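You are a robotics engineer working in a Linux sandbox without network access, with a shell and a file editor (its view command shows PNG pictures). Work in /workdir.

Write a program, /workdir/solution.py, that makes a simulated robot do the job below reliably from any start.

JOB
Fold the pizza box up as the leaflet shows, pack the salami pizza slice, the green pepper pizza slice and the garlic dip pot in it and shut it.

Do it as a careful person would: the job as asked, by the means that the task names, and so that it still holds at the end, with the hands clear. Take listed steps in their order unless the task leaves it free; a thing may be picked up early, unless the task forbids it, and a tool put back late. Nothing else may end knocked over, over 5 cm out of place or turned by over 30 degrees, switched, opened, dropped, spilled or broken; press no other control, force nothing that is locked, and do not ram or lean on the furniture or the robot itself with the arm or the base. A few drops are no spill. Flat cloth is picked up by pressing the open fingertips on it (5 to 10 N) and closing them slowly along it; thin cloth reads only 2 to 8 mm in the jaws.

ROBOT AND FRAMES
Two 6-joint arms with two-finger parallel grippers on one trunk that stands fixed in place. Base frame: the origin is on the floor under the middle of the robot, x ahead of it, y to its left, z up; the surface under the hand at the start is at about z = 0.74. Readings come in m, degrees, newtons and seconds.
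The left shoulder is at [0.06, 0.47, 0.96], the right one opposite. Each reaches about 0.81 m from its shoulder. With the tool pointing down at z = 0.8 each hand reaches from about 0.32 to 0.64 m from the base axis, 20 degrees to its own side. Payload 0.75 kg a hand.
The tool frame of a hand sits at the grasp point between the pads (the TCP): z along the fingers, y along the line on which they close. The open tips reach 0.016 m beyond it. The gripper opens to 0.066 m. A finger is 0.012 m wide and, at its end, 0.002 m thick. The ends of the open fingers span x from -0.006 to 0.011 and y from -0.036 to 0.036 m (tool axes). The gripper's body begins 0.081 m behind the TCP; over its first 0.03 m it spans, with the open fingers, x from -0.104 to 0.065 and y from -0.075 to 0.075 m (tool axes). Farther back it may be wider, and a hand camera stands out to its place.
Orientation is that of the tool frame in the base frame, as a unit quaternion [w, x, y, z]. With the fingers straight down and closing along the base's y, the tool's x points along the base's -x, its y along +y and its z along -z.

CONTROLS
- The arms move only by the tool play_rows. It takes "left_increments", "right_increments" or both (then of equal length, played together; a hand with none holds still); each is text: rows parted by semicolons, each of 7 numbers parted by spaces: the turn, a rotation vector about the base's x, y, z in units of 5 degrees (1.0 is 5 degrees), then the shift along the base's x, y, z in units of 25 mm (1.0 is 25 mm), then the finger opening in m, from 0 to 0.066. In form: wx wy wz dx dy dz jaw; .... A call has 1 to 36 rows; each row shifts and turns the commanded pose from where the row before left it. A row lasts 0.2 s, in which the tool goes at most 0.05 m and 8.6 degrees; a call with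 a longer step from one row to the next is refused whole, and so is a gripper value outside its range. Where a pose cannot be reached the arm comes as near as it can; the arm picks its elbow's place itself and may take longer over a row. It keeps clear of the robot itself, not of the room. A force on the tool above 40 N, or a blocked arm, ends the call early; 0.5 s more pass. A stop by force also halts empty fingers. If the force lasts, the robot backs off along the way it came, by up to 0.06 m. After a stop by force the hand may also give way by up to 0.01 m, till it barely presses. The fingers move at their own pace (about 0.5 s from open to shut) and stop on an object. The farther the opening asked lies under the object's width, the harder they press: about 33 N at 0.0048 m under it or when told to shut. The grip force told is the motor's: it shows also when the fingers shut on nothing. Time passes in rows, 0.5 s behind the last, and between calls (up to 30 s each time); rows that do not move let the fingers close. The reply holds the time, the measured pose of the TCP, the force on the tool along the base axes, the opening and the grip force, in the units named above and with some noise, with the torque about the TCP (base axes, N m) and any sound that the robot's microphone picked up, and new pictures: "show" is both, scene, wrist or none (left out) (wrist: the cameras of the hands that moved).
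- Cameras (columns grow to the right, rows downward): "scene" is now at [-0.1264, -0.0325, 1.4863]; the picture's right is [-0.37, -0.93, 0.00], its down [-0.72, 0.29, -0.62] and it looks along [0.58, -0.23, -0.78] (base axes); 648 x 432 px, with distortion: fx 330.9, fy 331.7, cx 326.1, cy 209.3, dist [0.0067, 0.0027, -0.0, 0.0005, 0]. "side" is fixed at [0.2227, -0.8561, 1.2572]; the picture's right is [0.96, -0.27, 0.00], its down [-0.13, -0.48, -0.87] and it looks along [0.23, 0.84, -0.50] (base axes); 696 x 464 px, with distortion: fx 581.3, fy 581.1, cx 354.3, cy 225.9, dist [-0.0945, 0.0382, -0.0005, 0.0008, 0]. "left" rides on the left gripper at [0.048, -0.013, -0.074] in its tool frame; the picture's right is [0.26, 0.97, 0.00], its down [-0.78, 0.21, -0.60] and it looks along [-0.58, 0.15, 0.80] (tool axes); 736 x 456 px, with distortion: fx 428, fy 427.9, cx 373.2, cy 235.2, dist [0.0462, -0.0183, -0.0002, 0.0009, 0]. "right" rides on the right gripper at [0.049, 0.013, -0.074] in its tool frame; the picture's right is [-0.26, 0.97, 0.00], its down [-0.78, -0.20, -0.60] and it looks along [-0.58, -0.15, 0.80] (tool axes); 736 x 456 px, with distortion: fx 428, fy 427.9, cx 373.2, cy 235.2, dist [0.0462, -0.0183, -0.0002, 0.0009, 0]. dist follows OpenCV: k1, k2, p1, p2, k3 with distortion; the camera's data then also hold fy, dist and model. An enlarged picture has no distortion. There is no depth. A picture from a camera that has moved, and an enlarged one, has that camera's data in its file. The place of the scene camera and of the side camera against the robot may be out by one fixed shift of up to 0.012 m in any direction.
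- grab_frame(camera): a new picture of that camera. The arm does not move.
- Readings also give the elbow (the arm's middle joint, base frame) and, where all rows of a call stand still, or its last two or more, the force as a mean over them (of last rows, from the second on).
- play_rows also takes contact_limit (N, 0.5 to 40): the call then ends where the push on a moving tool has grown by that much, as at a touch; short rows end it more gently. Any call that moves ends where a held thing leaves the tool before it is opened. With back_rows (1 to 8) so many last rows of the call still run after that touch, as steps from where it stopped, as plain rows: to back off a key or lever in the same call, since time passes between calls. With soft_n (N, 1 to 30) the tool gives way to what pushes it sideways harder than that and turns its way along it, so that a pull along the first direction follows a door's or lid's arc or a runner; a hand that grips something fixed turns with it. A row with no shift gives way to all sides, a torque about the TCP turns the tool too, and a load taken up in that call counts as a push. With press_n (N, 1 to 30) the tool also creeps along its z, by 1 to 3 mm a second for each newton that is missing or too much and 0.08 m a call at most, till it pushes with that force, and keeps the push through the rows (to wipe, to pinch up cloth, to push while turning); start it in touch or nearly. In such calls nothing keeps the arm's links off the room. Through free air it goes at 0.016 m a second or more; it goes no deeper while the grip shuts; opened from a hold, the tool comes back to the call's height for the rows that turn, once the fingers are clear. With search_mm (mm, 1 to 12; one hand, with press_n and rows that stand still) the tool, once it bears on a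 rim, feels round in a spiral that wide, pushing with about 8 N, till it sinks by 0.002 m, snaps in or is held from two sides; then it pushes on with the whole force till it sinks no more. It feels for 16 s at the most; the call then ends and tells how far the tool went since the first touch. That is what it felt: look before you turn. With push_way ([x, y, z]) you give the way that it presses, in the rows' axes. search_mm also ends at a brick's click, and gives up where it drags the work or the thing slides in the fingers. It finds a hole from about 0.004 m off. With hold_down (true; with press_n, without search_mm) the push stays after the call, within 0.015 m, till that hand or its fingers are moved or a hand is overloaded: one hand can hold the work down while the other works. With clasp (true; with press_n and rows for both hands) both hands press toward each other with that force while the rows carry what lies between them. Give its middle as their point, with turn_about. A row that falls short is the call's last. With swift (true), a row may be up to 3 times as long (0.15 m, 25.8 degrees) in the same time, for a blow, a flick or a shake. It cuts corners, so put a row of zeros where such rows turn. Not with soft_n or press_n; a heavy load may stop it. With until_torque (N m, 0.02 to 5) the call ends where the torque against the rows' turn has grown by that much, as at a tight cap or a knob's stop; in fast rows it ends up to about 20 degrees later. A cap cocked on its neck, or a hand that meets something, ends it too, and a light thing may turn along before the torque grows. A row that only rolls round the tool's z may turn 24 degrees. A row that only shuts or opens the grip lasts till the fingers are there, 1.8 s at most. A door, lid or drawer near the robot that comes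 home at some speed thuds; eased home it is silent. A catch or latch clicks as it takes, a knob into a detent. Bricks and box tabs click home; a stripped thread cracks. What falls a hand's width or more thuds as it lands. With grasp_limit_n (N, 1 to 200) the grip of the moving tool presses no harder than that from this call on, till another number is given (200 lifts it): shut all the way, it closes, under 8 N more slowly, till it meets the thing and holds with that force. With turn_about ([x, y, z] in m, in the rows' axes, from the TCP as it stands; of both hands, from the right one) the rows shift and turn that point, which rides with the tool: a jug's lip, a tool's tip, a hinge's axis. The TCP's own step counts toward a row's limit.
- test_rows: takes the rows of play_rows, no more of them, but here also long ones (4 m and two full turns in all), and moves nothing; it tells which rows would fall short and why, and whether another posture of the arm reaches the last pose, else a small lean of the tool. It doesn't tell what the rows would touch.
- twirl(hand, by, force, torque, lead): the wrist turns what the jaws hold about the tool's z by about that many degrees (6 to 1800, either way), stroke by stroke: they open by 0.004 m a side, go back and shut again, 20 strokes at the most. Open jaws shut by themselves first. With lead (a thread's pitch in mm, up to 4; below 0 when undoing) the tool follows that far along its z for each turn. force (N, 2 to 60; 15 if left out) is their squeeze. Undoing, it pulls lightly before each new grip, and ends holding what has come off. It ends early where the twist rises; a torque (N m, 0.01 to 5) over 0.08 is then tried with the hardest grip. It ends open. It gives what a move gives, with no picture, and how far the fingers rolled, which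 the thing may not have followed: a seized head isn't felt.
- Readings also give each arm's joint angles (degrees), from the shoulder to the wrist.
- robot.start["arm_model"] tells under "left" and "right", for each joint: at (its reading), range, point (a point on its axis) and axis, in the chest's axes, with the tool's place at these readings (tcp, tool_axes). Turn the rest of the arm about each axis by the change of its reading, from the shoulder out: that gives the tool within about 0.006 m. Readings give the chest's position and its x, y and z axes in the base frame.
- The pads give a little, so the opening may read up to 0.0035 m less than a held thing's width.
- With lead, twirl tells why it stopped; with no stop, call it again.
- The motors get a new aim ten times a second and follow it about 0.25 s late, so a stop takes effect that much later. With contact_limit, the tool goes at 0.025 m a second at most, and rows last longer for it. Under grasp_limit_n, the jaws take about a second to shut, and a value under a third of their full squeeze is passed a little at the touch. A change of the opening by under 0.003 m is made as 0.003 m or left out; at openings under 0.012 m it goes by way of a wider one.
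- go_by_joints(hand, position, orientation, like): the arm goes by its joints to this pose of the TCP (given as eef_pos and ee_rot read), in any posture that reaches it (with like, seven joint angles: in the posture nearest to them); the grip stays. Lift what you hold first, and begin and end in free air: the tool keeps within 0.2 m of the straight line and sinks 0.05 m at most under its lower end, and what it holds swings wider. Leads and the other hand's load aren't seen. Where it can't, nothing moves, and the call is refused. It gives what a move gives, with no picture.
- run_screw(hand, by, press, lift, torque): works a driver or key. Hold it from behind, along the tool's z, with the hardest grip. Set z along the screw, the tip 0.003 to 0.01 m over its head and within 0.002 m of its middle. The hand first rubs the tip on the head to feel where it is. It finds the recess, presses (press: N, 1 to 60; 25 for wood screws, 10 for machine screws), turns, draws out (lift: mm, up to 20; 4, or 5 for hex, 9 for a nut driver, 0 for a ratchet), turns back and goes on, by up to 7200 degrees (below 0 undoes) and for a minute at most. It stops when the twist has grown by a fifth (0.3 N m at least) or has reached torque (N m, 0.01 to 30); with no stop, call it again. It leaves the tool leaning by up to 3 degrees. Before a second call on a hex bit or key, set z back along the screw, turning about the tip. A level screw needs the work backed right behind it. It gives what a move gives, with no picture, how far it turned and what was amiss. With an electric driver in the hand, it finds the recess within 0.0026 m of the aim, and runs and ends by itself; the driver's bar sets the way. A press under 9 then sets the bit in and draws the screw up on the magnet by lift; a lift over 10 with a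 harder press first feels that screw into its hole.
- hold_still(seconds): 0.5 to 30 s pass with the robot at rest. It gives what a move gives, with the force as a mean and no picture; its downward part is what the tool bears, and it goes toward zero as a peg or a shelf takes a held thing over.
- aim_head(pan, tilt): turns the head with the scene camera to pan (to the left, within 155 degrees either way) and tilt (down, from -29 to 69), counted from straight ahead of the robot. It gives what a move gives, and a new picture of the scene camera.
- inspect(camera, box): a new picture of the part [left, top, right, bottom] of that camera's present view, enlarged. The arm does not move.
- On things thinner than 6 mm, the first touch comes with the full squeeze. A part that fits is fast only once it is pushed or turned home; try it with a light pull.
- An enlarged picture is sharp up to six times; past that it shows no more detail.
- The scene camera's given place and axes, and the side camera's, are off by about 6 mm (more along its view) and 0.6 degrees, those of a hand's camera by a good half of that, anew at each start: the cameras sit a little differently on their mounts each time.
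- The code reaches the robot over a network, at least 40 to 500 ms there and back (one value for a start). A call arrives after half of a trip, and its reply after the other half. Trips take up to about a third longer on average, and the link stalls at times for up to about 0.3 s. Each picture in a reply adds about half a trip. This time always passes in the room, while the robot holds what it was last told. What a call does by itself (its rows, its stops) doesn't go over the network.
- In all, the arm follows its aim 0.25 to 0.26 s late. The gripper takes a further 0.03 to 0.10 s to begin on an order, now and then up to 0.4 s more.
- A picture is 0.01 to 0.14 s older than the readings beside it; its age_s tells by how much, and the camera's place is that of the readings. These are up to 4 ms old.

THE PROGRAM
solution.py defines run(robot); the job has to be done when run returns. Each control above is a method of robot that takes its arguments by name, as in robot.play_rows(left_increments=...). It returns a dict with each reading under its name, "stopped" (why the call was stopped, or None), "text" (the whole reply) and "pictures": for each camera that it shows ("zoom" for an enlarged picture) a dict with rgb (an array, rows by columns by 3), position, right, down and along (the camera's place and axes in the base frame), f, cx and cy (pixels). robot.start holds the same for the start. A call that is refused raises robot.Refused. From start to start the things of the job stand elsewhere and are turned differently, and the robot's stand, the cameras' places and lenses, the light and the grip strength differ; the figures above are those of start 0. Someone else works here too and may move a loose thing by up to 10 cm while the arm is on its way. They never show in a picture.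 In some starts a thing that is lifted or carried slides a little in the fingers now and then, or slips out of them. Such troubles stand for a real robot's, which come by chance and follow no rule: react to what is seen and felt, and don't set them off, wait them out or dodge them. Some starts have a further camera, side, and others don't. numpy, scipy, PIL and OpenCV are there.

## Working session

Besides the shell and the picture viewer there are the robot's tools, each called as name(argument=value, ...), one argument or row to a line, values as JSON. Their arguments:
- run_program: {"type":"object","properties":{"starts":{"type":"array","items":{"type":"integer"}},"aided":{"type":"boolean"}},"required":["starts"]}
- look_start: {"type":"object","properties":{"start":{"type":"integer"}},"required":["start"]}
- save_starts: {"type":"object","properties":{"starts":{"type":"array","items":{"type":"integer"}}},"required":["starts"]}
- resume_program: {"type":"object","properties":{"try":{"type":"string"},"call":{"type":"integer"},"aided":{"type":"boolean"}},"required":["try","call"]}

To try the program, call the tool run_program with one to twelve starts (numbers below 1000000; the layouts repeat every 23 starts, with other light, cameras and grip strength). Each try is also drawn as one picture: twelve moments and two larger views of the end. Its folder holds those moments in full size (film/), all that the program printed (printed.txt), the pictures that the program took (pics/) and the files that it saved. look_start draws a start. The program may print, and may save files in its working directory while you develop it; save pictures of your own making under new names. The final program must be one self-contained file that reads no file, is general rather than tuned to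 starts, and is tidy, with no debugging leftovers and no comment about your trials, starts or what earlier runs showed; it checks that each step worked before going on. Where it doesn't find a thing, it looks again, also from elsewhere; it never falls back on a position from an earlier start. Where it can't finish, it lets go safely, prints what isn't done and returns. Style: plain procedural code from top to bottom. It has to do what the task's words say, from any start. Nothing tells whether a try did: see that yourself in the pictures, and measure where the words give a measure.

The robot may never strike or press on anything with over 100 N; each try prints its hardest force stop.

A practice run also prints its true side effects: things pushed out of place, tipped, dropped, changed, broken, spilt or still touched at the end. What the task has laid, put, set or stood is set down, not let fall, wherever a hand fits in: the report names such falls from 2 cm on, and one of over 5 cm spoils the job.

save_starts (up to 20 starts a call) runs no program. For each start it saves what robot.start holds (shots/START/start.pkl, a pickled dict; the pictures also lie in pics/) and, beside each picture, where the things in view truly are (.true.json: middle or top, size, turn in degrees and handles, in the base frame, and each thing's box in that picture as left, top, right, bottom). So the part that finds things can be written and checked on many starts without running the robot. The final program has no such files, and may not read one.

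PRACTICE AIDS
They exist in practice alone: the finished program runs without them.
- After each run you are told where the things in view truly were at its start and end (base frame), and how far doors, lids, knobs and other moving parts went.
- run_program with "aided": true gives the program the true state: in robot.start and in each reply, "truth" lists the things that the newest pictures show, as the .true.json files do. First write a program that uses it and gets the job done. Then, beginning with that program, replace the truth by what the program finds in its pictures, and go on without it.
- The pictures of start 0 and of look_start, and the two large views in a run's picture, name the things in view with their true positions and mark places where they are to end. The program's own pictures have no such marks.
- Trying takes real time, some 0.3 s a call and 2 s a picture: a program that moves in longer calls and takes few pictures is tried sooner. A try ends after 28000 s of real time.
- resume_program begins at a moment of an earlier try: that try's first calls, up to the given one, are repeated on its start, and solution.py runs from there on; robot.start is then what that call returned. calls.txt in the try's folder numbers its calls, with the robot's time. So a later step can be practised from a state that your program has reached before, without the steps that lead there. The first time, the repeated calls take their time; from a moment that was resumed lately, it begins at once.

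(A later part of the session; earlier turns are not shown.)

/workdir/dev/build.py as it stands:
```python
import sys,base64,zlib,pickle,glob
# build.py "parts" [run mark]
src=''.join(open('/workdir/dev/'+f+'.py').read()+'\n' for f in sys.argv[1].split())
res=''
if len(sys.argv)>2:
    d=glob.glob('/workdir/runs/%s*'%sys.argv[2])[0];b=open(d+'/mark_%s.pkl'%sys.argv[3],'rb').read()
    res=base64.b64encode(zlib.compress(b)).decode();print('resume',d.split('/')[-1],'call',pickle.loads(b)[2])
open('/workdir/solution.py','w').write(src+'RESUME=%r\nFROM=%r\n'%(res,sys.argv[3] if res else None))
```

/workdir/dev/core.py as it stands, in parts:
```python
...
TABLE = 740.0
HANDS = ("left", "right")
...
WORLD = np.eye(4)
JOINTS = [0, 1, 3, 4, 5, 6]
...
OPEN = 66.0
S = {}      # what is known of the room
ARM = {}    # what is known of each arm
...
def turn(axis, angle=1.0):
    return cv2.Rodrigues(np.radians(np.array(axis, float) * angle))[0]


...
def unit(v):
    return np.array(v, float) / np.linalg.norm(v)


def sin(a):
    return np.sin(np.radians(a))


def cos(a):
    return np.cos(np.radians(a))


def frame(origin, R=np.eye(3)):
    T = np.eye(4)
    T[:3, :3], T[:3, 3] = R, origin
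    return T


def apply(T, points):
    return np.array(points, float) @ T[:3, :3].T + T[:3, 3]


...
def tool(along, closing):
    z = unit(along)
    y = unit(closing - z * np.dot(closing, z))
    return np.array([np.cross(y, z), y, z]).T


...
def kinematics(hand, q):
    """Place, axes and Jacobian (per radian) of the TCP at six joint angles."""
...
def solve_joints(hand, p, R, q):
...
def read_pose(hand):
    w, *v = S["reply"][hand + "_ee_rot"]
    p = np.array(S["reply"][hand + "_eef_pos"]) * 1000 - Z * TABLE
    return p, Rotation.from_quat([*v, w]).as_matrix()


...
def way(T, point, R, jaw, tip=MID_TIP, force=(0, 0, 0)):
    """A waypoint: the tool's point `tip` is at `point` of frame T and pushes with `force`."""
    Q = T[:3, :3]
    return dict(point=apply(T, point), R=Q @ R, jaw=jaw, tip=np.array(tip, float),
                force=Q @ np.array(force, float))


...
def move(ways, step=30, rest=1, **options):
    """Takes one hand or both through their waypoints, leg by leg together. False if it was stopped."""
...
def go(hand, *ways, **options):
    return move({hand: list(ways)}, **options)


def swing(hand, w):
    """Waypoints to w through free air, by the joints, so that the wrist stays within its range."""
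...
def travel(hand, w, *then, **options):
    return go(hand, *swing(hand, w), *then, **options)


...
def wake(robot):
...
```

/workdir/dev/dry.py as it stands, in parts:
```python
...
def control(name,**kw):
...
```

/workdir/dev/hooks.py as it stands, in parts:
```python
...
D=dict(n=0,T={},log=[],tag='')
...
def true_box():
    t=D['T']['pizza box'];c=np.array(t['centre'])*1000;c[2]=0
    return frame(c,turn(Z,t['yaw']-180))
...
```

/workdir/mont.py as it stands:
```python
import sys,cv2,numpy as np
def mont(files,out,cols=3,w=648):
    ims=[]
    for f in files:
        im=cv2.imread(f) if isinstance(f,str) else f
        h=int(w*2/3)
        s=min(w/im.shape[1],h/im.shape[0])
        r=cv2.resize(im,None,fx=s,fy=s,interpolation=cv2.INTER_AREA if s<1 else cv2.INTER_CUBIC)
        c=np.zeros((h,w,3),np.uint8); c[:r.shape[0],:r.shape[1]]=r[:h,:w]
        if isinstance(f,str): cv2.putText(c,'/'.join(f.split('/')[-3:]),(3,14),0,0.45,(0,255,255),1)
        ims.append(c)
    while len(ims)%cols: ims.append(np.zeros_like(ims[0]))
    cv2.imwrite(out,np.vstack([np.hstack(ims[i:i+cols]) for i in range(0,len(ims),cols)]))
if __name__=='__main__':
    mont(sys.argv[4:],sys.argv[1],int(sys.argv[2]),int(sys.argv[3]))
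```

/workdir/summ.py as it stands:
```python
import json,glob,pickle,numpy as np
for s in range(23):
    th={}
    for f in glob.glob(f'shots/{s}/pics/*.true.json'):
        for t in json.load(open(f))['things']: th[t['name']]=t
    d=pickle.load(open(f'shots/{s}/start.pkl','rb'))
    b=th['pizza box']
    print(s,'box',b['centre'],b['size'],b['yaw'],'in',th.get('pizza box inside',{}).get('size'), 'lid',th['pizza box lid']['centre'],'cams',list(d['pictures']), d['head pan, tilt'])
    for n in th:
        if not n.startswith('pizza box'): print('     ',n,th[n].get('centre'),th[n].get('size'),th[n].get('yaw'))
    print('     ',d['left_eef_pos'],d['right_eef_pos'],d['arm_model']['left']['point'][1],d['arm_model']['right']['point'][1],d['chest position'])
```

View /workdir/start0/pics/000_scene.png

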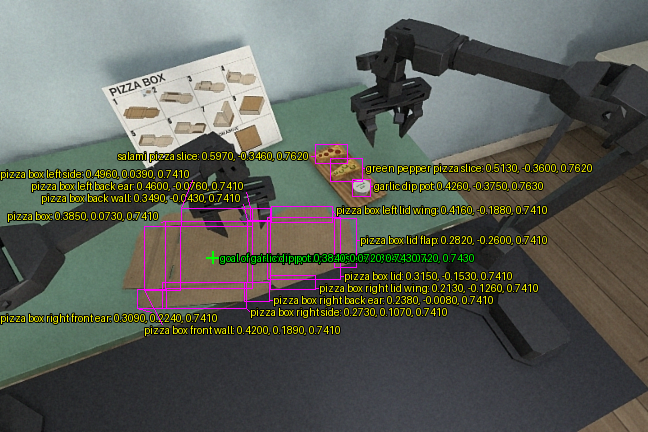

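```bash
cd /workdir; python3 summ.py | grep -v "^     [a-z]" | cut -c1-170 | head -46; python3 - <<'E'
import pickle,json
d=pickle.load(open('shots/3/start.pkl','rb'))
print([k for k in d]); print({k:v for k,v in d['pictures']['left'].items() if k!='rgb'})
print(json.load(open('shots/3/pics/000_scene.true.json'))['things'][:3])
E
```

```text
0 box [0.385, 0.073, 0.741] [0.183, 0.193, 0.003] 163.0 in [0.156, 0.156] lid [0.315, -0.153, 0.741] cams ['scene', 'right', 'left', 'side'] [-22.0, 51.4]
      salami pizza slice [0.597, -0.346, 0.762] [0.104, 0.057, 0.021] 95.0
      green pepper pizza slice [0.513, -0.36, 0.762] [0.104, 0.057, 0.021] 104.0
      garlic dip pot [0.426, -0.375, 0.763] [0.052, 0.052, 0.022] -80.0
      [0.2867, -0.0201, 0.9412] [0.319, -0.3536, 1.0438] [0.06, 0.47, 0.0] [0.06, -0.47, 0.0] [-0.0001, 0.0001, 0.9599]
1 box [0.389, 0.115, 0.741] [0.183, 0.193, 0.003] 153.0 in [0.156, 0.156] lid [0.281, -0.096, 0.741] cams ['scene', 'right', 'left', 'side'] [-20.4, 59.2]
      salami pizza slice [0.627, -0.398, 0.762] [0.104, 0.057, 0.021] 75.0
      green pepper pizza slice [0.543, -0.384, 0.762] [0.104, 0.057, 0.021] 84.0
      garlic dip pot [0.456, -0.369, 0.763] [0.052, 0.052, 0.022] -100.0
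      pizza board [0.543, -0.384, 0.746] [0.125, 0.27, 0.012] -100.0
      [0.2843, 0.0553, 1.0684] [0.387, -0.2693, 1.0024] [0.06, 0.47, 0.0] [0.06, -0.47, 0.0] [-0.0001, 0.0002, 0.96]
2 box [0.414, 0.11, 0.741] [0.183, 0.193, 0.003] 144.0 in [0.156, 0.156] lid [0.274, -0.081, 0.741] cams ['scene', 'right', 'left', 'side'] [-21.4, 44.1]
      salami pizza slice [0.515, -0.425, 0.762] [0.104, 0.057, 0.021] 85.0
      green pepper pizza slice [0.43, -0.425, 0.762] [0.104, 0.057, 0.021] 94.0
      garlic dip pot [0.342, -0.424, 0.763] [0.052, 0.052, 0.022] -90.0
      pizza board [0.43, -0.425, 0.746] [0.125, 0.27, 0.012] -90.0
      [0.2874, -0.0139, 0.9709] [0.3183, -0.3164, 1.0519] [0.06, 0.47, 0.0] [0.06, -0.47, 0.0] [0.0001, -0.0, 0.96]
3 box [0.454, 0.122, 0.741] [0.183, 0.193, 0.003] 159.0 in [0.156, 0.156] lid [0.369, -0.099, 0.741] cams ['scene', 'right', 'left', 'side'] [-1.9, 53.2]
      salami pizza slice [0.541, -0.377, 0.762] [0.104, 0.057, 0.021] 98.0
      green pepper pizza slice [0.458, -0.396, 0.762] [0.104, 0.057, 0.021] 107.0
      garlic dip pot [0.373, -0.415, 0.763] [0.052, 0.052, 0.022] -77.0
      pizza board [0.458, -0.396, 0.746] [0.125, 0.27, 0.012] -77.0
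      [0.2886, 0.0076, 1.0511] [0.417, -0.3304, 1.0189] [0.06, 0.47, 0.0] [0.06, -0.47, 0.0] [-0.0001, 0.0, 0.9599]
4 box [0.401, 0.068, 0.741] [0.183, 0.193, 0.003] -179.0 in [0.156, 0.156] lid [0.403, -0.17, 0.741] cams ['scene', 'right', 'left', 'side'] [-27.9, 56.2]
      salami pizza slice [0.535, -0.366, 0.762] [0.104, 0.057, 0.021] 95.0
      green pepper pizza slice [0.451, -0.381, 0.762] [0.104, 0.057, 0.021] 104.0
      garlic dip pot [0.364, -0.396, 0.763] [0.052, 0.052, 0.022] -80.0
      pizza board [0.451, -0.381, 0.746] [0.125, 0.27, 0.012] -80.0
      [0.2884, -0.0008, 0.9931] [0.43, -0.4196, 1.0684] [0.06, 0.47, 0.0] [0.06, -0.47, 0.0] [-0.0001, -0.0001, 0.9599]
5 box [0.406, 0.094, 0.741] [0.183, 0.193, 0.003] 163.0 in [0.156, 0.156] lid [0.337, -0.133, 0.741] cams ['scene', 'right', 'left', 'side'] [-25.7, 56.4]
      salami pizza slice [0.545, -0.424, 0.762] [0.104, 0.057, 0.021] 62.0
      green pepper pizza slice [0.467, -0.391, 0.762] [0.104, 0.057, 0.021] 71.0
      garlic dip pot [0.386, -0.357, 0.763] [0.052, 0.052, 0.022] -113.0
      pizza board [0.467, -0.391, 0.746] [0.125, 0.27, 0.012] -113.0
      [0.2861, 0.0394, 1.0456] [0.3606, -0.2959, 1.0722] [0.06, 0.47, 0.0] [0.06, -0.47, 0.0] [-0.0, 0.0001, 0.96]
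6 box [0.444, 0.115, 0.741] [0.183, 0.193, 0.003] 164.0 in [0.156, 0.156] lid [0.378, -0.113, 0.741] cams ['scene', 'right', 'left', 'side'] [-9.8, 40.8]
      salami pizza slice [0.594, -0.347, 0.762] [0.104, 0.057, 0.021] 95.0
      green pepper pizza slice [0.51, -0.363, 0.762] [0.104, 0.057, 0.021] 104.0
      garlic dip pot [0.424, -0.378, 0.763] [0.052, 0.052, 0.022] -80.0
      pizza board [0.51, -0.362, 0.746] [0.125, 0.27, 0.012] -80.0
      [0.287, 0.0357, 1.0683] [0.4404, -0.3749, 1.0361] [0.06, 0.47, 0.0] [0.06, -0.47, 0.0] [-0.0001, 0.0001, 0.9601]
7 box [0.429, 0.085, 0.741] [0.183, 0.193, 0.003] -167.0 in [0.156, 0.156] lid [0.482, -0.147, 0.741] cams ['scene', 'right', 'left', 'side'] [-24.3, 48.7]
      salami pizza slice [0.518, -0.404, 0.762] [0.104, 0.057, 0.021] 92.0
      green pepper pizza slice [0.433, -0.415, 0.762] [0.104, 0.057, 0.021] 101.0
      garlic dip pot [0.346, -0.426, 0.763] [0.052, 0.052, 0.022] -83.0
      pizza board [0.433, -0.415, 0.746] [0.125, 0.27, 0.012] -83.0
['stopped', 'text', 'time', 'left_eef_pos', 'left_ee_rot', 'left_ft_force', 'left_moment', 'left_finger_gap', 'left_gripper_force', 'left_joint angles', 'left_elbow', 'right_eef_pos', 'right_ee_rot', 'right_ft_force', 'right_moment', 'right_finger_gap', 'right_gripper_force', 'right_joint angles', 'right_elbow', 'chest position', 'chest axes', 'head pan, tilt', 'pictures', 'arm_model']
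{'position': array([ 0.2408, -0.0068,  1.1255]), 'right': array([-0.2505,  0.9678,  0.0222]), 'down': array([0.784 , 0.1894, 0.5912]), 'along': array([ 0.5679,  0.1655, -0.8062]), 'f': 428.0, 'cx': 373.2, 'cy': 235.2, 'fy': 427.9, 'dist': array([ 0.0462, -0.0183, -0.0002,  0.0009,  0.    ]), 'model': 'radial', 'age_s': 0.02}
[{'name': 'pizza box', 'centre': [0.454, 0.122, 0.741], 'size': [0.183, 0.193, 0.003], 'yaw': 159.0, 'tilt': 0, 'foot_top_z': [0.74, 0.743], 'box': [225, 173, 314, 239]}, {'name': 'salami pizza slice', 'centre': [0.541, -0.377, 0.762], 'size': [0.104, 0.057, 0.021], 'yaw': 98.0, 'tilt': 0, 'foot_top_z': [0.752, 0.773], 'box': [420, 162, 457, 179]}, {'name': 'pizza box inside', 'top': [0.453, 0.12, 0.743], 'size': [0.156, 0.156], 'yaw': 159.0}]
```

```bash
cd /workdir/dev; cat > views.py <<'E'
exec(open('/workdir/dev/core.py').read())
import pickle,json,glob
np.set_printoptions(precision=1,suppress=True,linewidth=200)
class Rb: start=pickle.load(open('/workdir/shots/15/start.pkl','rb'))
wake(Rb)
def campose(c):
    u,_,v=np.linalg.svd(np.array([c['right'],c['down'],c['along']]).T);return frame(np.array(c['position'])*1000-Z*TABLE,u@v)
M={h:np.linalg.inv(frame(*read_pose(h)))@campose(Rb.start['pictures'][h]) for h in HANDS}
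boxes=[]
for s in range(23):
    t=[t for f in glob.glob(f'/workdir/shots/{s}/pics/*.true.json') for t in json.load(open(f))['things'] if t['name']=='pizza box'][0]
    boxes.append(frame([t['centre'][0]*1000,t['centre'][1]*1000,0],turn(Z,t['yaw']-180)))
ext=[boxes[i] for i in (0,2,7,4)]+[max(boxes,key=lambda b:b[0,3]),max(boxes,key=lambda b:apply(b,[0,-237,0])[0]),max(boxes,key=lambda b:b[1,3])]
def view(h,B,v):
    y,d,lean,cant,roll=v;s=ARM[h]['side'];P=apply(B,[0,y,0])
    out=unit((P-S['chest']-np.array(ARM[h]['model']['point'][1])*1000)*[1,1,0])
    R=turn(out,cant*s)@tool(out*sin(lean)-Z*cos(lean),np.cross(Z,out))@turn(Z,roll*s)
    return P-R@(M[h][:3,3]+d*M[h][:3,2]),R
def feas(h,B,v):
    p,R=view(h,B,v);s=ARM[h]['side']
    if p[2]<95 or p[2]>330: return
    w=p-200*R[:,2]
    if not 300<np.linalg.norm(w-S['chest']-[60,470*s,0])<575: return
    if (R@M[h][:3,2])[2]>-0.6: return
    if p[0]>560 or p[0]<170 or (p[0]<260 and p[2]<150) or w[0]>560: return
    q=solve_joints(h,p,R,[45*s,20,90,0,60,0]);q[5]=(q[5]+180)%360-180
    rg=np.array(ARM[h]['model']['range'])[JOINTS]
    if np.min(np.r_[q-rg[:,0],rg[:,1]-q])<8 or q[4]<20 or np.linalg.norm(kinematics(h,q)[0]-p)>1: return
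    return q
def skew(v): return np.cross(np.eye(3),v)
def Jc(h,q):
    p,R,J=kinematics(h,q);c=p+R@M[h][:3,3];Rc=R@M[h][:3,:3]
    A=np.zeros((6,12));A[:3,:6]=J[:3]+np.cross(J[3:].T,c-p).T;A[3:,:6]=J[3:];A[:3,6:9]=R;A[3:,9:]=R
    return A,c,Rc
def info(h,q,v):
    A,c,Rc=Jc(h,q);d=v[1];P=c+d*Rc[:,2]
    # measured: look-at point (mm) and camera turn
    B=A.copy();B[:3]+=np.cross(A[3:].T,P-c).T
    G=np.zeros((6,3));G[0,0]=G[1,1]=1;G[:3,2]=np.cross(Z,P-[430,0,0]);G[5,2]=1
    W=np.r_[[1/0.8]*3,[1/np.radians(0.3)]*3]
    return np.c_[B,-G]*W[:,None]
work={'left':[[57,30,70,30,60,20],[50,45,40,0,70,60],[45,20,90,0,60,0]],'right':[]}
def workq(h):
    s=ARM[h]['side'];o=[]
    for P in ([(410,150),(500,160),(320,160),(410,230),(400,-60)] if h=='left' else [(320,50),(500,20),(500,-140),(310,-140),(450,-200),(480,-380),(410,100)]):
        for fl in(1,-1):
            R=tool(-Z*cos(28)-s*Y*sin(28),fl*s*X);q=solve_joints(h,np.array([*P,20.]),R,[45*s,20,90,0,60,0]);p,R,J=kinematics(h,q)
            G=np.zeros((3,3));G[0,0]=G[1,1]=1;G[:,2]=np.cross(Z,p-[430,0,0]);o.append(np.c_[J[:3],np.zeros((3,6)),-G])
    return np.vstack(o)
prior=np.diag(1/np.r_[np.radians([2.5]*6),[3]*3,np.radians([.35]*3),10,10,.02]**2)
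rng=np.random.default_rng(0)
if __name__=='__main__':
  for h in HANDS:
    C=[]
    while len(C)<260:
        v=(rng.choice([-40,60,130] if h=='left' else [-260,-180,-100]),rng.choice([200,240,280,320]),rng.choice([-30,-15,0,15,30,45]),rng.choice([-30,-15,0,15,30]),rng.choice(np.arange(-180,180,30)))
        qs=[]
        for B in ext:
            q=feas(h,B,v)
            if q is None: break
            qs.append(q)
        else:
            if all(v!=c[0] for c in C): C.append((v,qs[0],info(h,qs[0],v)))
    Wk=workq(h)
    def cost(ix):
        H=prior+sum(C[i][2].T@C[i][2] for i in ix);return np.sqrt(np.trace(Wk@np.linalg.solve(H,Wk.T))/len(Wk)*3)
    for n in(4,6,8):
        ix=list(rng.choice(len(C),n))
        for it in range(3):
            for k in range(n): ix[k]=min((i for i in range(len(C)) if i not in ix[:k]+ix[k+1:]),key=lambda i:cost(ix[:k]+[i]+ix[k+1:]))
        print(h,n,'%.2f'%cost(ix))
        if n==6:
            for i in sorted(ix,key=lambda i:C[i][1][5]): print('  ',tuple(map(int,C[i][0])),C[i][1],view(h,ext[0],C[i][0])[0])
E
timeout 550 python3 views.py
```

```text
left 4 1.33
left 6 1.02
   (130, 320, 45, 30, -150) [  74.5   13.4  118.1  -72.1   48.4 -133.6] [309.4 102.2 177. ]
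   (130, 200, -15, 30, 90) [ 46.2  42.1  72.7 -25.9  87.3 -70.4] [435.1 204.8 110. ]
   (-40, 240, 0, -30, 0) [ 37.   32.2  88.6  30.2  71.6 -30.2] [352.4 130.  115.1]
   (130, 240, -15, 30, 0) [ 59.4  36.8  83.2 -20.3  87.1  32.5] [324.5 158.9 107.6]
   (130, 280, 45, -30, -180) [  3.3  16.3 121.5  80.2  44.1  95.9] [472.9 309.1 146.4]
   (-40, 200, 30, -15, -180) [ 42.9  33.   91.9  36.5  32.3 145.3] [418.4  49.9 100.2]
left 8 0.89
right 4 1.55
right 6 1.22
   (-100, 320, 30, 15, 90) [ 47.4   3.2 123.4 -21.9  22.6 -85.2] [ 366.9 -177.9  170.2]
   (-100, 280, 0, -30, 30) [ 31.1  32.3  88.3  27.8  75.1 -66.5] [ 377.8 -172.5  115.7]
   (-260, 280, -15, 30, 30) [ 73.1  16.8 104.6 -20.   86.    3.6] [ 216.7 -189.3  166.2]
   (-100, 320, 45, -30, -90) [ 50.5   1.  129.3  85.2  25.4  23.1] [265.6 -86.7 202.4]
   (-260, 320, 45, -30, -180) [  4.2   6.  129.3  71.1  52.7  96.5] [ 397.8 -294.4  176.6]
   (-100, 240, 30, 15, -120) [ 74.7  31.2  92.  -37.6  37.1 160.7] [272.7  29.7 114.3]
right 8 1.05
```

```bash
cd /workdir/dev; cat > c1.py <<'E'
look=aided_look
def reaching(hand,point,least=10):
    out=(point-S['chest']-np.array(ARM[hand]['model']['point'][1])*1000)*[1,1,0]
    lean=np.degrees(np.arcsin(np.clip((np.linalg.norm(out)-540)/216,sin(least),0.75)))
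    return tool(unit(out)*sin(lean)-Z*cos(lean),np.cross(Z,out))
def parked(hand):
    p=np.array([300,430*ARM[hand]['side'],190.])
    return way(WORLD,p,reaching(hand,p,0),OPEN)
def shifted(w,by,**changes): return dict(w,point=w['point']+by,**changes)
def risen(hand,height=110):
    w=ARM[hand]['aim'];return shifted(w,Z*max(0,height-w['point'][2]),force=np.zeros(3))
def clear(*hands):
    move({h:[risen(h)] for h in hands},rest=0)
    move({h:swing(h,parked(h)) for h in hands})
def campose(c):
    u,_,v=np.linalg.svd(np.array([c['right'],c['down'],c['along']]).T);return frame(np.array(c['position'])*1000-Z*TABLE,u@v)
VIEWS={'left':[(130,320,45,30,-150),(130,200,-15,30,90),(-40,240,0,-30,0),(130,240,-15,30,0),(130,280,45,-30,-180),(-40,200,30,-15,-180),(60,240,15,0,-90),(60,240,15,15,90),(60,280,15,0,0)],
'right':[(-100,320,30,15,90),(-100,280,0,-30,30),(-260,280,-15,30,30),(-100,320,45,-30,-90),(-260,320,45,-30,-180),(-100,240,30,15,-120),(-180,240,15,0,90),(-100,240,15,15,-90),(-180,280,15,0,0)]}
def view(h,B,v):
    y,d,lean,cant,roll=v;s=ARM[h]['side'];P=apply(B,[0,y,0]);M=ARM[h]['mount']
    out=unit((P-S['chest']-np.array(ARM[h]['model']['point'][1])*1000)*[1,1,0])
    R=turn(out,cant*s)@tool(out*sin(lean)-Z*cos(lean),np.cross(Z,out))@turn(Z,roll*s)
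    p=P-R@(M[:3,3]+d*M[:3,2]);p[2]=max(p[2],100)
    return way(WORLD,p,R,OPEN,np.zeros(3))
def zoomat(P,size):
    if 'dry' in D: return
    c=S['cams']['scene'];d=(np.array(P)+Z*TABLE)/1000-c['position'];z=d@c['along'];u=c['f']*(d@c['right'])/z+c['cx'];v=c['f']*(d@c['down'])/z+c['cy'];s=c['f']*size/1000/z
    return control('inspect',camera='scene',box=[max(0,int(u-s*.75)),max(0,int(v-s/2)),min(647,int(u+s*.75)),min(431,int(v+s/2))])
STEPS=[]
def step(f): STEPS.append(f);return f
def set_offsets(): pass
@step
def begin():
    for h in HANDS: ARM[h]['mount']=np.linalg.inv(frame(*read_pose(h)))@campose(S['robot'].start['pictures'][h])
    clear(*HANDS)
    r=control('aim_head',pan=5,tilt=55)
    if 'dry' not in D: S['cams']['scene']={a:b for a,b in r['pictures']['scene'].items() if a!='rgb'};S['box']=true_box()
    zoomat(apply(S['box'],[0,-85,0]),480)
    for h in HANDS:
        for v in VIEWS[h]:
            D['tag']=str(v);travel(h,view(h,S['box'],v),rest=3);control('grab_frame',camera=h)
        clear(h)
    zoomat(apply(S['box'],[0,-85,0]),480)
    zoomat([480,-390,20],400)
    if 'dry' in D: return
    for n in('salami pizza slice','green pepper pizza slice','garlic dip pot'):
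        t=D['T'][n];c=np.array(t['centre'])*1000-Z*TABLE;pot='pot' in n
        if 'salami' in n: zoomat(c,200)
        T=frame([c[0],c[1],12],turn(Z,90 if pot else t['yaw']));lean=33 if pot else 22;R=tool(X*sin(lean)-Z*cos(lean),Y)
        travel('right',way(T,[-70,0,110],R,OPEN,[1,0,10]),rest=3);control('grab_frame',camera='right')
        go('right',way(T,[-11,0,60],R,OPEN,[1,0,10]),rest=3);control('grab_frame',camera='right');go('right',risen('right'))
    clear('right')
E
python3 build.py "core hooks c1 main"
python3 dry.py -e "
import json,glob
for s in (0,2,7,4,3,6):
    t=[t for f in glob.glob(f'/workdir/shots/{s}/pics/*.true.json') for t in json.load(open(f))['things'] if t['name']=='pizza box'][0]
    class Rb: start=pickle.load(open(f'/workdir/shots/{s}/start.pkl','rb'))
    wake(Rb);S['box']=frame([t['centre'][0]*1000,t['centre'][1]*1000,0],turn(Z,t['yaw']-180));print('start',s);begin()
" | cut -c1-200
```

```text
start 0
start 2
start 7
start 4
start 3
start 6
```

```bash
cd /workdir; ls runs | tail -3; tail -5 solution.py | cut -c1-200
```

```text
035_start15
036_start15
037_start15
        mark(f.__name__);f()
    mark('end')

RESUME=''
FROM=None
```

run_program(
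  starts=[1,2,4,7,12,15],
  aided=true,
)

```text
start 1: the program ran to its end; ended at 142 s after 67 calls; force stops 0; side effects: none; picture: runs/038_start1/film.png
truly, at the start (base frame, m): pizza box middle [0.389, 0.115, 0.741], turned 153.0 degrees; salami pizza slice middle [0.627, -0.398, 0.762], turned 75.0 degrees; pizza box inside top [0.389, 0.113, 0.743], turned 153.0 degrees; green pepper pizza slice middle [0.543, -0.384, 0.762], turned 84.0 degrees; garlic dip pot middle [0.456, -0.369, 0.763], turned -100.0 degrees; pizza box left lid wing middle [0.374, -0.148, 0.741], turned to 0.0 degrees (shut 90.0, open 0.0); pizza box lid flap middle [0.231, -0.196, 0.741], turned to 0.0 degrees (shut 90.0, open 0.0); pizza board middle [0.543, -0.384, 0.746], turned -100.0 degrees; pizza box lid middle [0.281, -0.096, 0.741], turned to 0.0 degrees (shut 90.0, open 0.0); pizza box right back ear middle [0.231, 0.06, 0.741], turned to 0.0 degrees (shut 90.0, open 0.0); pizza box back wall middle [0.334, 0.007, 0.741], turned to -0.0 degrees (shut 90.0, open 0.0); pizza box right side middle [0.286, 0.168, 0.741], turned to 0.0 degrees (shut 90.0, open 0.0); pizza box left back ear middle [0.438, -0.045, 0.741], turned to 0.0 degrees (shut 90.0, open 0.0); pizza box right lid wing middle [0.185, -0.051, 0.741], turned to 0.0 degrees (shut 90.0, open 0.0); pizza box left side middle [0.493, 0.062, 0.741], turned to 0.0 degrees (shut 90.0, open 0.0); pizza box right front ear middle [0.342, 0.277, 0.741], turned to -0.0 degrees (shut 90.0, open 0.0)
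truly, at the end (base frame, m): pizza box middle [0.389, 0.115, 0.741], turned 153.0 degrees; salami pizza slice middle [0.627, -0.398, 0.762], turned 75.0 degrees; pizza box inside top [0.389, 0.113, 0.743], turned 153.0 degrees; green pepper pizza slice middle [0.543, -0.384, 0.762], turned 84.0 degrees; garlic dip pot middle [0.456, -0.369, 0.763], turned -100.0 degrees; pizza box right front ear middle [0.342, 0.277, 0.741], turned to -0.0 degrees (shut 90.0, open 0.0); pizza box inner wall middle [0.47, 0.272, 0.741], turned to -0.0 degrees (shut 90.0, open 0.0); pizza board middle [0.543, -0.384, 0.746], turned -100.0 degrees; pizza box lid flap middle [0.231, -0.196, 0.741], turned to 0.0 degrees (shut 90.0, open 0.0); pizza box wall top middle [0.457, 0.248, 0.741], turned to -0.0 degrees (shut 90.0, open 0.0); pizza box front wall middle [0.444, 0.223, 0.741], turned to -0.0 degrees (shut 90.0, open 0.0); pizza box right side middle [0.286, 0.168, 0.741], turned to 0.0 degrees (shut 90.0, open 0.0); pizza box left lid wing middle [0.374, -0.148, 0.741], turned to 0.0 degrees (shut 90.0, open 0.0); pizza box lid middle [0.281, -0.096, 0.741], turned to 0.0 degrees (shut 90.0, open 0.0); pizza box left front ear middle [0.548, 0.171, 0.741], turned to -0.0 degrees (shut 90.0, open 0.0); pizza box right back ear middle [0.231, 0.06, 0.741], turned to 0.0 degrees (shut 90.0, open 0.0)
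truly, parts that move: pizza box left lid wing turns from 90 (shut) to 0 (open) degrees: 0 at the start, 0 to 0 on the way, 0 at the end; pizza box lid flap turns from 90 (shut) to 0 (open) degrees: 0 at the start, 0 to 0 on the way, 0 at the end; pizza box lid turns from 90 (shut) to 0 (open) degrees: 0 at the start, 0 to 0 on the way, 0 at the end; pizza box right back ear turns from 90 (shut) to 0 (open) degrees: 0 at the start, 0 to 0 on the way, 0 at the end; pizza box back wall turns from 90 (shut) to 0 (open) degrees: -0 at the start, -0 to -0 on the way, -0 at the end; pizza box right side turns from 90 (shut) to 0 (open) degrees: 0 at the start, 0 to 0 on the way, 0 at the end; pizza box left back ear turns from 90 (shut) to 0 (open) degrees: 0 at the start, 0 to 0 on the way, 0 at the end; pizza box right lid wing turns from 90 (shut) to 0 (open) degrees: 0 at the start, 0 to 0 on the way, 0 at the end

start 2: the program ran to its end; ended at 167 s after 67 calls; force stops 0; side effects: none; picture: runs/038_start2/film.png
truly, at the start (base frame, m): pizza box middle [0.414, 0.11, 0.741], turned 144.0 degrees; salami pizza slice middle [0.515, -0.425, 0.762], turned 85.0 degrees; pizza box inside top [0.413, 0.109, 0.743], turned 144.0 degrees; green pepper pizza slice middle [0.43, -0.425, 0.762], turned 94.0 degrees; garlic dip pot middle [0.342, -0.424, 0.763], turned -90.0 degrees; pizza box back wall middle [0.342, 0.012, 0.741], turned to -0.0 degrees (shut 90.0, open 0.0); pizza box lid middle [0.274, -0.081, 0.741], turned to -0.0 degrees (shut 90.0, open 0.0); pizza box right back ear middle [0.249, 0.081, 0.741], turned to 0.0 degrees (shut 90.0, open 0.0); pizza box right lid wing middle [0.186, -0.021, 0.741], turned to 0.0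 degrees (shut 90.0, open 0.0); pizza box left back ear middle [0.436, -0.056, 0.741], turned to 0.0 degrees (shut 90.0, open 0.0); pizza box left lid wing middle [0.357, -0.147, 0.741], turned to 0.0 degrees (shut 90.0, open 0.0); pizza box lid flap middle [0.208, -0.171, 0.741], turned to 0.0 degrees (shut 90.0, open 0.0); pizza box right side middle [0.32, 0.179, 0.741], turned to 0.0 degrees (shut 90.0, open 0.0); pizza box left side middle [0.508, 0.041, 0.741], turned to 0.0 degrees (shut 90.0, open 0.0); pizza board middle [0.43, -0.425, 0.746], turned -90.0 degrees; pizza box front wall middle [0.486, 0.208, 0.741], turned to -0.0 degrees (shut 90.0, open 0.0)
truly, at the end (base frame, m): pizza box middle [0.414, 0.11, 0.741], turned 144.0 degrees; salami pizza slice middle [0.515, -0.425, 0.762], turned 85.0 degrees; pizza box inside top [0.413, 0.109, 0.743], turned 144.0 degrees; green pepper pizza slice middle [0.43, -0.425, 0.762], turned 94.0 degrees; garlic dip pot middle [0.342, -0.424, 0.763], turned -90.0 degrees; pizza board middle [0.43, -0.425, 0.746], turned -90.0 degrees; pizza box right front ear middle [0.393, 0.277, 0.741], turned to -0.0 degrees (shut 90.0, open 0.0); pizza box right side middle [0.32, 0.179, 0.741], turned to 0.0 degrees (shut 90.0, open 0.0); pizza box lid flap middle [0.208, -0.171, 0.741], turned to 0.0 degrees (shut 90.0, open 0.0); pizza box inner wall middle [0.518, 0.252, 0.741], turned to 0.0 degrees (shut 90.0, open 0.0); pizza box left lid wing middle [0.357, -0.147, 0.741], turned to 0.0 degrees (shut 90.0, open 0.0); pizza box wall top middle [0.502, 0.23, 0.741], turned to -0.0 degrees (shut 90.0, open 0.0); pizza box front wall middle [0.486, 0.208, 0.741], turned to -0.0 degrees (shut 90.0, open 0.0); pizza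 box lid middle [0.274, -0.081, 0.741], turned to -0.0 degrees (shut 90.0, open 0.0); pizza box right back ear middle [0.249, 0.081, 0.741], turned to 0.0 degrees (shut 90.0, open 0.0); pizza box left back ear middle [0.436, -0.056, 0.741], turned to 0.0 degrees (shut 90.0, open 0.0)
truly, parts that move: pizza box back wall turns from 90 (shut) to 0 (open) degrees: -0 at the start, -0 to -0 on the way, -0 at the end; pizza box lid turns from 90 (shut) to 0 (open) degrees: -0 at the start, -0 to -0 on the way, -0 at the end; pizza box right back ear turns from 90 (shut) to 0 (open) degrees: 0 at the start, 0 to 0 on the way, 0 at the end; pizza box right lid wing turns from 90 (shut) to 0 (open) degrees: 0 at the start, 0 to 0 on the way, 0 at the end; pizza box left back ear turns from 90 (shut) to 0 (open) degrees: 0 at the start, 0 to 0 on the way, 0 at the end; pizza box left lid wing turns from 90 (shut) to 0 (open) degrees: 0 at the start, 0 to 0 on the way, 0 at the end; pizza box lid flap turns from 90 (shut) to 0 (open) degrees: 0 at the start, 0 to 0 on the way, 0 at the end; pizza box right side turns from 90 (shut) to 0 (open) degrees: 0 at the start, 0 to 0 on the way, 0 at the end

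start 4: the program ran to its end; ended at 158 s after 66 calls; force stops 0; side effects: none; picture: runs/038_start4/film.png
truly, at the start (base frame, m): pizza box middle [0.401, 0.068, 0.741], turned -179.0 degrees; salami pizza slice middle [0.535, -0.366, 0.762], turned 95.0 degrees; pizza box inside top [0.401, 0.066, 0.743], turned -179.0 degrees; green pepper pizza slice middle [0.451, -0.381, 0.762], turned 104.0 degrees; garlic dip pot middle [0.364, -0.396, 0.763], turned -80.0 degrees; pizza box right back ear middle [0.286, -0.054, 0.741], turned to 0.0 degrees (shut 90.0, open 0.0); pizza box right side middle [0.285, 0.067, 0.741], turned to 0.0 degrees (shut 90.0, open 0.0); pizza box back wall middle [0.402, -0.054, 0.741], turned to -0.0 degrees (shut 90.0, open 0.0); pizza box right lid wing middle [0.297, -0.174, 0.741], turned to 0.0 degrees (shut 90.0, open 0.0); pizza box right front ear middle [0.284, 0.189, 0.741], turned to -0.0 degrees (shut 90.0, open 0.0); pizza board middle [0.451, -0.381, 0.746], turned -80.0 degrees; pizza box lid middle [0.403, -0.17, 0.741], turned to 0.0 degrees (shut 90.0, open 0.0); pizza box front wall middle [0.4, 0.189, 0.741], turned to -0.0 degrees (shut 90.0, open 0.0); pizza box left back ear middle [0.518, -0.052, 0.741], turned to 0.0 degrees (shut 90.0, open 0.0); pizza box left side middle [0.517, 0.069, 0.741], turned to 0.0 degrees (shut 90.0, open 0.0); pizza box wall top middle [0.399, 0.217, 0.741], turned to -0.0 degrees (shut 90.0, open 0.0)
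truly, at the end (base frame, m): pizza box middle [0.401, 0.068, 0.741], turned -179.0 degrees; salami pizza slice middle [0.535, -0.366, 0.762], turned 95.0 degrees; pizza box inside top [0.401, 0.066, 0.743], turned -179.0 degrees; green pepper pizza slice middle [0.451, -0.381, 0.762], turned 104.0 degrees; garlic dip pot middle [0.364, -0.396, 0.763], turned -80.0 degrees; pizza board middle [0.451, -0.381, 0.746], turned -80.0 degrees; pizza box lid flap middle [0.404, -0.281, 0.741], turned to 0.0 degrees (shut 90.0, open 0.0); pizza box inner wall middle [0.399, 0.244, 0.741], turned to 0.0 degrees (shut 90.0, open 0.0); pizza box wall top middle [0.399, 0.217, 0.741], turned to -0.0 degrees (shut 90.0, open 0.0); pizza box right front ear middle [0.284, 0.189, 0.741], turned to -0.0 degrees (shut 90.0, open 0.0); pizza box right lid wing middle [0.297, -0.174, 0.741], turned to 0.0 degrees (shut 90.0, open 0.0); pizza box front wall middle [0.4, 0.189, 0.741], turned to -0.0 degrees (shut 90.0, open 0.0); pizza box lid middle [0.403, -0.17, 0.741], turned to 0.0 degrees (shut 90.0, open 0.0); pizza box left front ear middle [0.516, 0.191, 0.741], turned to -0.0 degrees (shut 90.0, open 0.0); pizza box left lid wing middle [0.51, -0.172, 0.741], turned to 0.0 degrees (shut 90.0, open 0.0); pizza box right side middle [0.285, 0.067, 0.741], turned to 0.0 degrees (shut 90.0, open 0.0)
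truly, parts that move: pizza box right back ear turns from 90 (shut) to 0 (open) degrees: 0 at the start, 0 to 0 on the way, 0 at the end; pizza box right side turns from 90 (shut) to 0 (open) degrees: 0 at the start, 0 to 0 on the way, 0 at the end; pizza box back wall turns from 90 (shut) to 0 (open) degrees: -0 at the start, -0 to -0 on the way, -0 at the end; pizza box right lid wing turns from 90 (shut) to 0 (open) degrees: 0 at the start, 0 to 0 on the way, 0 at the end; pizza box right front ear turns from 90 (shut) to 0 (open) degrees: -0 at the start, -0 to -0 on the way, -0 at the end; pizza box lid turns from 90 (shut) to 0 (open) degrees: 0 at the start, 0 to 0 on the way, 0 at the end; pizza box front wall turns from 90 (shut) to 0 (open) degrees: -0 at the start, -0 to -0 on the way, -0 at the end; pizza box left back ear turns from 90 (shut) to 0 (open) degrees: 0 at the start, 0 to 0 on the way, 0 at the end

start 7: the program ran to its end; ended at 150 s after 66 calls; force stops 0; side effects: none; picture: runs/038_start7/film.png
truly, at the start (base frame, m): pizza box middle [0.429, 0.085, 0.741], turned -167.0 degrees; salami pizza slice middle [0.518, -0.404, 0.762], turned 92.0 degrees; pizza box inside top [0.429, 0.083, 0.743], turned -167.0 degrees; green pepper pizza slice middle [0.433, -0.415, 0.762], turned 101.0 degrees; garlic dip pot middle [0.346, -0.426, 0.763], turned -83.0 degrees; pizza box right back ear middle [0.343, -0.059, 0.741], turned to 0.0 degrees (shut 90.0, open 0.0); pizza box right side middle [0.316, 0.058, 0.741], turned to 0.0 degrees (shut 90.0, open 0.0); pizza board middle [0.433, -0.415, 0.746], turned -83.0 degrees; pizza box back wall middle [0.456, -0.034, 0.741], turned to -0.0 degrees (shut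 90.0, open 0.0); pizza box right lid wing middle [0.38, -0.174, 0.741], turned to 0.0 degrees (shut 90.0, open 0.0); pizza box right front ear middle [0.288, 0.178, 0.741], turned to -0.0 degrees (shut 90.0, open 0.0); pizza box lid flap middle [0.507, -0.255, 0.741], turned to 0.0 degrees (shut 90.0, open 0.0); pizza box lid middle [0.482, -0.147, 0.741], turned to 0.0 degrees (shut 90.0, open 0.0); pizza box front wall middle [0.402, 0.203, 0.741], turned to -0.0 degrees (shut 90.0, open 0.0); pizza box wall top middle [0.395, 0.23, 0.741], turned to -0.0 degrees (shut 90.0, open 0.0); pizza box left back ear middle [0.569, -0.007, 0.741], turned to 0.0 degrees (shut 90.0, open 0.0)
truly, at the end (base frame, m): pizza box middle [0.429, 0.085, 0.741], turned -167.0 degrees; salami pizza slice middle [0.518, -0.404, 0.762], turned 92.0 degrees; pizza box inside top [0.429, 0.083, 0.743], turned -167.0 degrees; green pepper pizza slice middle [0.433, -0.415, 0.762], turned 101.0 degrees; garlic dip pot middle [0.346, -0.426, 0.763], turned -83.0 degrees; pizza board middle [0.433, -0.415, 0.746], turned -83.0 degrees; pizza box inner wall middle [0.389, 0.257, 0.741], turned to 0.0 degrees (shut 90.0, open 0.0); pizza box wall top middle [0.395, 0.23, 0.741], turned to -0.0 degrees (shut 90.0, open 0.0); pizza box front wall middle [0.402, 0.203, 0.741], turned to -0.0 degrees (shut 90.0, open 0.0); pizza box right front ear middle [0.288, 0.178, 0.741], turned to -0.0 degrees (shut 90.0, open 0.0); pizza box right lid wing middle [0.38, -0.174, 0.741], turned to 0.0 degrees (shut 90.0, open 0.0); pizza box lid flap middle [0.507, -0.255, 0.741], turned to 0.0 degrees (shut 90.0, open 0.0); pizza box left front ear middle [0.515, 0.23, 0.741], turned to -0.0 degrees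 (shut 90.0, open 0.0); pizza box lid middle [0.482, -0.147, 0.741], turned to 0.0 degrees (shut 90.0, open 0.0); pizza box right back ear middle [0.343, -0.059, 0.741], turned to 0.0 degrees (shut 90.0, open 0.0); pizza box right side middle [0.316, 0.058, 0.741], turned to 0.0 degrees (shut 90.0, open 0.0)
truly, parts that move: pizza box right back ear turns from 90 (shut) to 0 (open) degrees: 0 at the start, 0 to 0 on the way, 0 at the end; pizza box right side turns from 90 (shut) to 0 (open) degrees: 0 at the start, 0 to 0 on the way, 0 at the end; pizza box back wall turns from 90 (shut) to 0 (open) degrees: -0 at the start, -0 to -0 on the way, -0 at the end; pizza box right lid wing turns from 90 (shut) to 0 (open) degrees: 0 at the start, 0 to 0 on the way, 0 at the end; pizza box right front ear turns from 90 (shut) to 0 (open) degrees: -0 at the start, -0 to -0 on the way, -0 at the end; pizza box lid flap turns from 90 (shut) to 0 (open) degrees: 0 at the start, 0 to 0 on the way, 0 at the end; pizza box lid turns from 90 (shut) to 0 (open) degrees: 0 at the start, 0 to 0 on the way, 0 at the end; pizza box front wall turns from 90 (shut) to 0 (open) degrees: -0 at the start, -0 to -0 on the way, -0 at the end

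start 12: the program ran to its end; ended at 156 s after 66 calls; force stops 0; side effects: none; picture: runs/038_start12/film.png
truly, at the start (base frame, m): pizza box middle [0.392, 0.131, 0.741], turned -179.0 degrees; salami pizza slice middle [0.501, -0.368, 0.762], turned 89.0 degrees; pizza box inside top [0.392, 0.129, 0.743], turned -179.0 degrees; green pepper pizza slice middle [0.416, -0.373, 0.762], turned 98.0 degrees; garlic dip pot middle [0.328, -0.379, 0.763], turned -86.0 degrees; pizza box right back ear middle [0.277, 0.009, 0.741], turned to 0.0 degrees (shut 90.0, open 0.0); pizza box lid flap middle [0.396, -0.218, 0.741], turned to 0.0 degrees (shut 90.0, open 0.0); pizza box back wall middle [0.393, 0.009, 0.741], turned to -0.0 degrees (shut 90.0, open 0.0); pizza box right side middle [0.276, 0.129, 0.741], turned to 0.0 degrees (shut 90.0, open 0.0); pizza box right lid wing middle [0.288, -0.111, 0.741], turned to 0.0 degrees (shut 90.0, open 0.0); pizza board middle [0.416, -0.373, 0.746], turned -86.0 degrees; pizza box lid middle [0.395, -0.107, 0.741], turned to 0.0 degrees (shut 90.0, open 0.0); pizza box left back ear middle [0.509, 0.011, 0.741], turned to 0.0 degrees (shut 90.0, open 0.0); pizza box left lid wing middle [0.501, -0.109, 0.741], turned to 0.0 degrees (shut 90.0, open 0.0); pizza box right front ear middle [0.275, 0.252, 0.741], turned to -0.0 degrees (shut 90.0, open 0.0); pizza box left side middle [0.508, 0.132, 0.741], turned to 0.0 degrees (shut 90.0, open 0.0)
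truly, at the end (base frame, m): pizza box middle [0.392, 0.131, 0.741], turned -179.0 degrees; salami pizza slice middle [0.501, -0.368, 0.762], turned 89.0 degrees; pizza box inside top [0.392, 0.129, 0.743], turned -179.0 degrees; green pepper pizza slice middle [0.416, -0.373, 0.762], turned 98.0 degrees; garlic dip pot middle [0.344, -0.405, 0.763], turned -86.0 degrees; pizza board middle [0.416, -0.373, 0.746], turned -86.0 degrees; pizza box inner wall middle [0.39, 0.307, 0.741], turned to 0.0 degrees (shut 90.0, open 0.0); pizza box wall top middle [0.391, 0.28, 0.741], turned to -0.0 degrees (shut 90.0, open 0.0); pizza box right front ear middle [0.275, 0.252, 0.741], turned to -0.0 degrees (shut 90.0, open 0.0); pizza box front wall middle [0.391, 0.252, 0.741], turned to -0.0 degrees (shut 90.0, open 0.0); pizza box lid flap middle [0.396, -0.218, 0.741], turned to 0.0 degrees (shut 90.0, open 0.0); pizza box left front ear middle [0.507, 0.254, 0.741], turned to -0.0 degrees (shut 90.0, open 0.0); pizza box right side middle [0.276, 0.129, 0.741], turned to 0.0 degrees (shut 90.0, open 0.0); pizza box right lid wing middle [0.288, -0.111, 0.741], turned to 0.0 degrees (shut 90.0, open 0.0); pizza box lid middle [0.395, -0.107, 0.741], turned to 0.0 degrees (shut 90.0, open 0.0); pizza box left side middle [0.508, 0.132, 0.741], turned to 0.0 degrees (shut 90.0, open 0.0)
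truly, parts that move: pizza box right back ear turns from 90 (shut) to 0 (open) degrees: 0 at the start, 0 to 0 on the way, 0 at the end; pizza box lid flap turns from 90 (shut) to 0 (open) degrees: 0 at the start, 0 to 0 on the way, 0 at the end; pizza box back wall turns from 90 (shut) to 0 (open) degrees: -0 at the start, -0 to -0 on the way, -0 at the end; pizza box right side turns from 90 (shut) to 0 (open) degrees: 0 at the start, 0 to 0 on the way, 0 at the end; pizza box right lid wing turns from 90 (shut) to 0 (open) degrees: 0 at the start, 0 to 0 on the way, 0 at the end; pizza box lid turns from 90 (shut) to 0 (open) degrees: 0 at the start, 0 to 0 on the way, 0 at the end; pizza box left back ear turns from 90 (shut) to 0 (open) degrees: 0 at the start, 0 to 0 on the way, 0 at the end; pizza box left lid wing turns from 90 (shut) to 0 (open) degrees: 0 at the start, 0 to 0 on the way, 0 at the end

start 15: the program ran to its end; ended at 159 s after 66 calls; force stops 0; side effects: none; picture: runs/038_start15/film.png
truly, at the start (base frame, m): pizza box middle [0.431, 0.124, 0.741], turned 178.0 degrees; salami pizza slice middle [0.611, -0.359, 0.762], turned 92.0 degrees; pizza box inside top [0.431, 0.122, 0.743], turned 178.0 degrees; green pepper pizza slice middle [0.526, -0.368, 0.762], turned 101.0 degrees; garlic dip pot middle [0.439, -0.378, 0.763], turned -83.0 degrees; pizza board middle [0.526, -0.368, 0.746], turned -83.0 degrees; pizza box right back ear middle [0.311, 0.007, 0.741], turned to 0.0 degrees (shut 90.0, open 0.0); pizza box right side middle [0.315, 0.127, 0.741], turned to 0.0 degrees (shut 90.0, open 0.0); pizza box back wall middle [0.427, 0.003, 0.741], turned to -0.0 degrees (shut 90.0, open 0.0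); pizza box lid flap middle [0.421, -0.225, 0.741], turned to 0.0 degrees (shut 90.0, open 0.0); pizza box right lid wing middle [0.318, -0.114, 0.741], turned to 0.0 degrees (shut 90.0, open 0.0); pizza box lid middle [0.424, -0.113, 0.741], turned to 0.0 degrees (shut 90.0, open 0.0); pizza box right front ear middle [0.319, 0.25, 0.741], turned to -0.0 degrees (shut 90.0, open 0.0); pizza box left back ear middle [0.543, 0.0, 0.741], turned to 0.0 degrees (shut 90.0, open 0.0); pizza box left side middle [0.547, 0.12, 0.741], turned to 0.0 degrees (shut 90.0, open 0.0); pizza box front wall middle [0.435, 0.245, 0.741], turned to -0.0 degrees (shut 90.0, open 0.0)
truly, at the end (base frame, m): pizza box middle [0.431, 0.124, 0.741], turned 178.0 degrees; salami pizza slice middle [0.611, -0.359, 0.762], turned 92.0 degrees; pizza box inside top [0.431, 0.122, 0.743], turned 178.0 degrees; green pepper pizza slice middle [0.526, -0.368, 0.762], turned 101.0 degrees; garlic dip pot middle [0.439, -0.378, 0.763], turned -83.0 degrees; pizza box right front ear middle [0.319, 0.25, 0.741], turned to -0.0 degrees (shut 90.0, open 0.0); pizza box inner wall middle [0.436, 0.3, 0.741], turned to 0.0 degrees (shut 90.0, open 0.0); pizza box wall top middle [0.436, 0.273, 0.741], turned to -0.0 degrees (shut 90.0, open 0.0); pizza board middle [0.526, -0.368, 0.746], turned -83.0 degrees; pizza box front wall middle [0.435, 0.245, 0.741], turned to -0.0 degrees (shut 90.0, open 0.0); pizza box lid flap middle [0.421, -0.225, 0.741], turned to 0.0 degrees (shut 90.0, open 0.0); pizza box right side middle [0.315, 0.127, 0.741], turned to 0.0 degrees (shut 90.0, open 0.0); pizza box left front ear middle [0.551, 0.243, 0.741], turned to -0.0 degrees (shut 90.0, open 0.0);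 pizza box right lid wing middle [0.318, -0.114, 0.741], turned to 0.0 degrees (shut 90.0, open 0.0); pizza box lid middle [0.424, -0.113, 0.741], turned to 0.0 degrees (shut 90.0, open 0.0); pizza box left lid wing middle [0.53, -0.12, 0.741], turned to 0.0 degrees (shut 90.0, open 0.0)
truly, parts that move: pizza box right back ear turns from 90 (shut) to 0 (open) degrees: 0 at the start, 0 to 0 on the way, 0 at the end; pizza box right side turns from 90 (shut) to 0 (open) degrees: 0 at the start, 0 to 0 on the way, 0 at the end; pizza box back wall turns from 90 (shut) to 0 (open) degrees: -0 at the start, -0 to -0 on the way, -0 at the end; pizza box lid flap turns from 90 (shut) to 0 (open) degrees: 0 at the start, 0 to 0 on the way, 0 at the end; pizza box right lid wing turns from 90 (shut) to 0 (open) degrees: 0 at the start, 0 to 0 on the way, 0 at the end; pizza box lid turns from 90 (shut) to 0 (open) degrees: 0 at the start, 0 to 0 on the way, 0 at the end; pizza box right front ear turns from 90 (shut) to 0 (open) degrees: -0 at the start, -0 to -0 on the way, -0 at the end; pizza box left back ear turns from 90 (shut) to 0 (open) degrees: 0 at the start, 0 to 0 on the way, 0 at the end
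```

```bash
cd /workdir; ls -ld --time-style=full-iso runs/038*/log.pkl; ls runs/038_start12; cat runs/038*/log.txt | cut -c1-150; python3 mont.py m.png 4 420 runs/038_start2/p*_left.jpg runs/038_start2/p0[0-4]*_right.jpg | head -30
```

```text
-rw-r--r-- 1 agent agent 691310 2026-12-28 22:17:59.502676013 +0000 runs/038_start1/log.pkl
-rw-r--r-- 1 agent agent 683547 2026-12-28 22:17:59.861450589 +0000 runs/038_start12/log.pkl
-rw-r--r-- 1 agent agent 684599 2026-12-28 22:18:00.002676031 +0000 runs/038_start15/log.pkl
-rw-r--r-- 1 agent agent 686087 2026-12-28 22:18:19.626676749 +0000 runs/038_start2/log.pkl
-rw-r--r-- 1 agent agent 684862 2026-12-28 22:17:53.138709969 +0000 runs/038_start4/log.pkl
-rw-r--r-- 1 agent agent 680931 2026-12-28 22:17:53.694675801 +0000 runs/038_start7/log.pkl
calls.txt
film
film.png
log.pkl
log.txt
mark_begin.pkl
mark_end.pkl
p003_scene.jpg
p004_zoom.jpg
p007_left.jpg
p009_left.jpg
p011_left.jpg
p013_left.jpg
p015_left.jpg
p017_left.jpg
p019_left.jpg
p021_left.jpg
p023_left.jpg
p027_right.jpg
p029_right.jpg
p031_right.jpg
p033_right.jpg
p035_right.jpg
p037_right.jpg
p040_right.jpg
p042_right.jpg
p044_right.jpg
p047_zoom.jpg
p048_zoom.jpg
p049_zoom.jpg
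p051_right.jpg
p053_right.jpg
p056_right.jpg
p058_right.jpg
p061_right.jpg
p063_right.jpg
pics
printed.txt
solution.py
0 MARK begin
67 MARK end
67 END {}
0 MARK begin
66 MARK end
66 END {}
0 MARK begin
66 MARK end
66 END {}
0 MARK begin
67 MARK end
67 END {}
0 MARK begin
66 MARK end
66 END {}
0 MARK begin
66 MARK end
66 END {}
```

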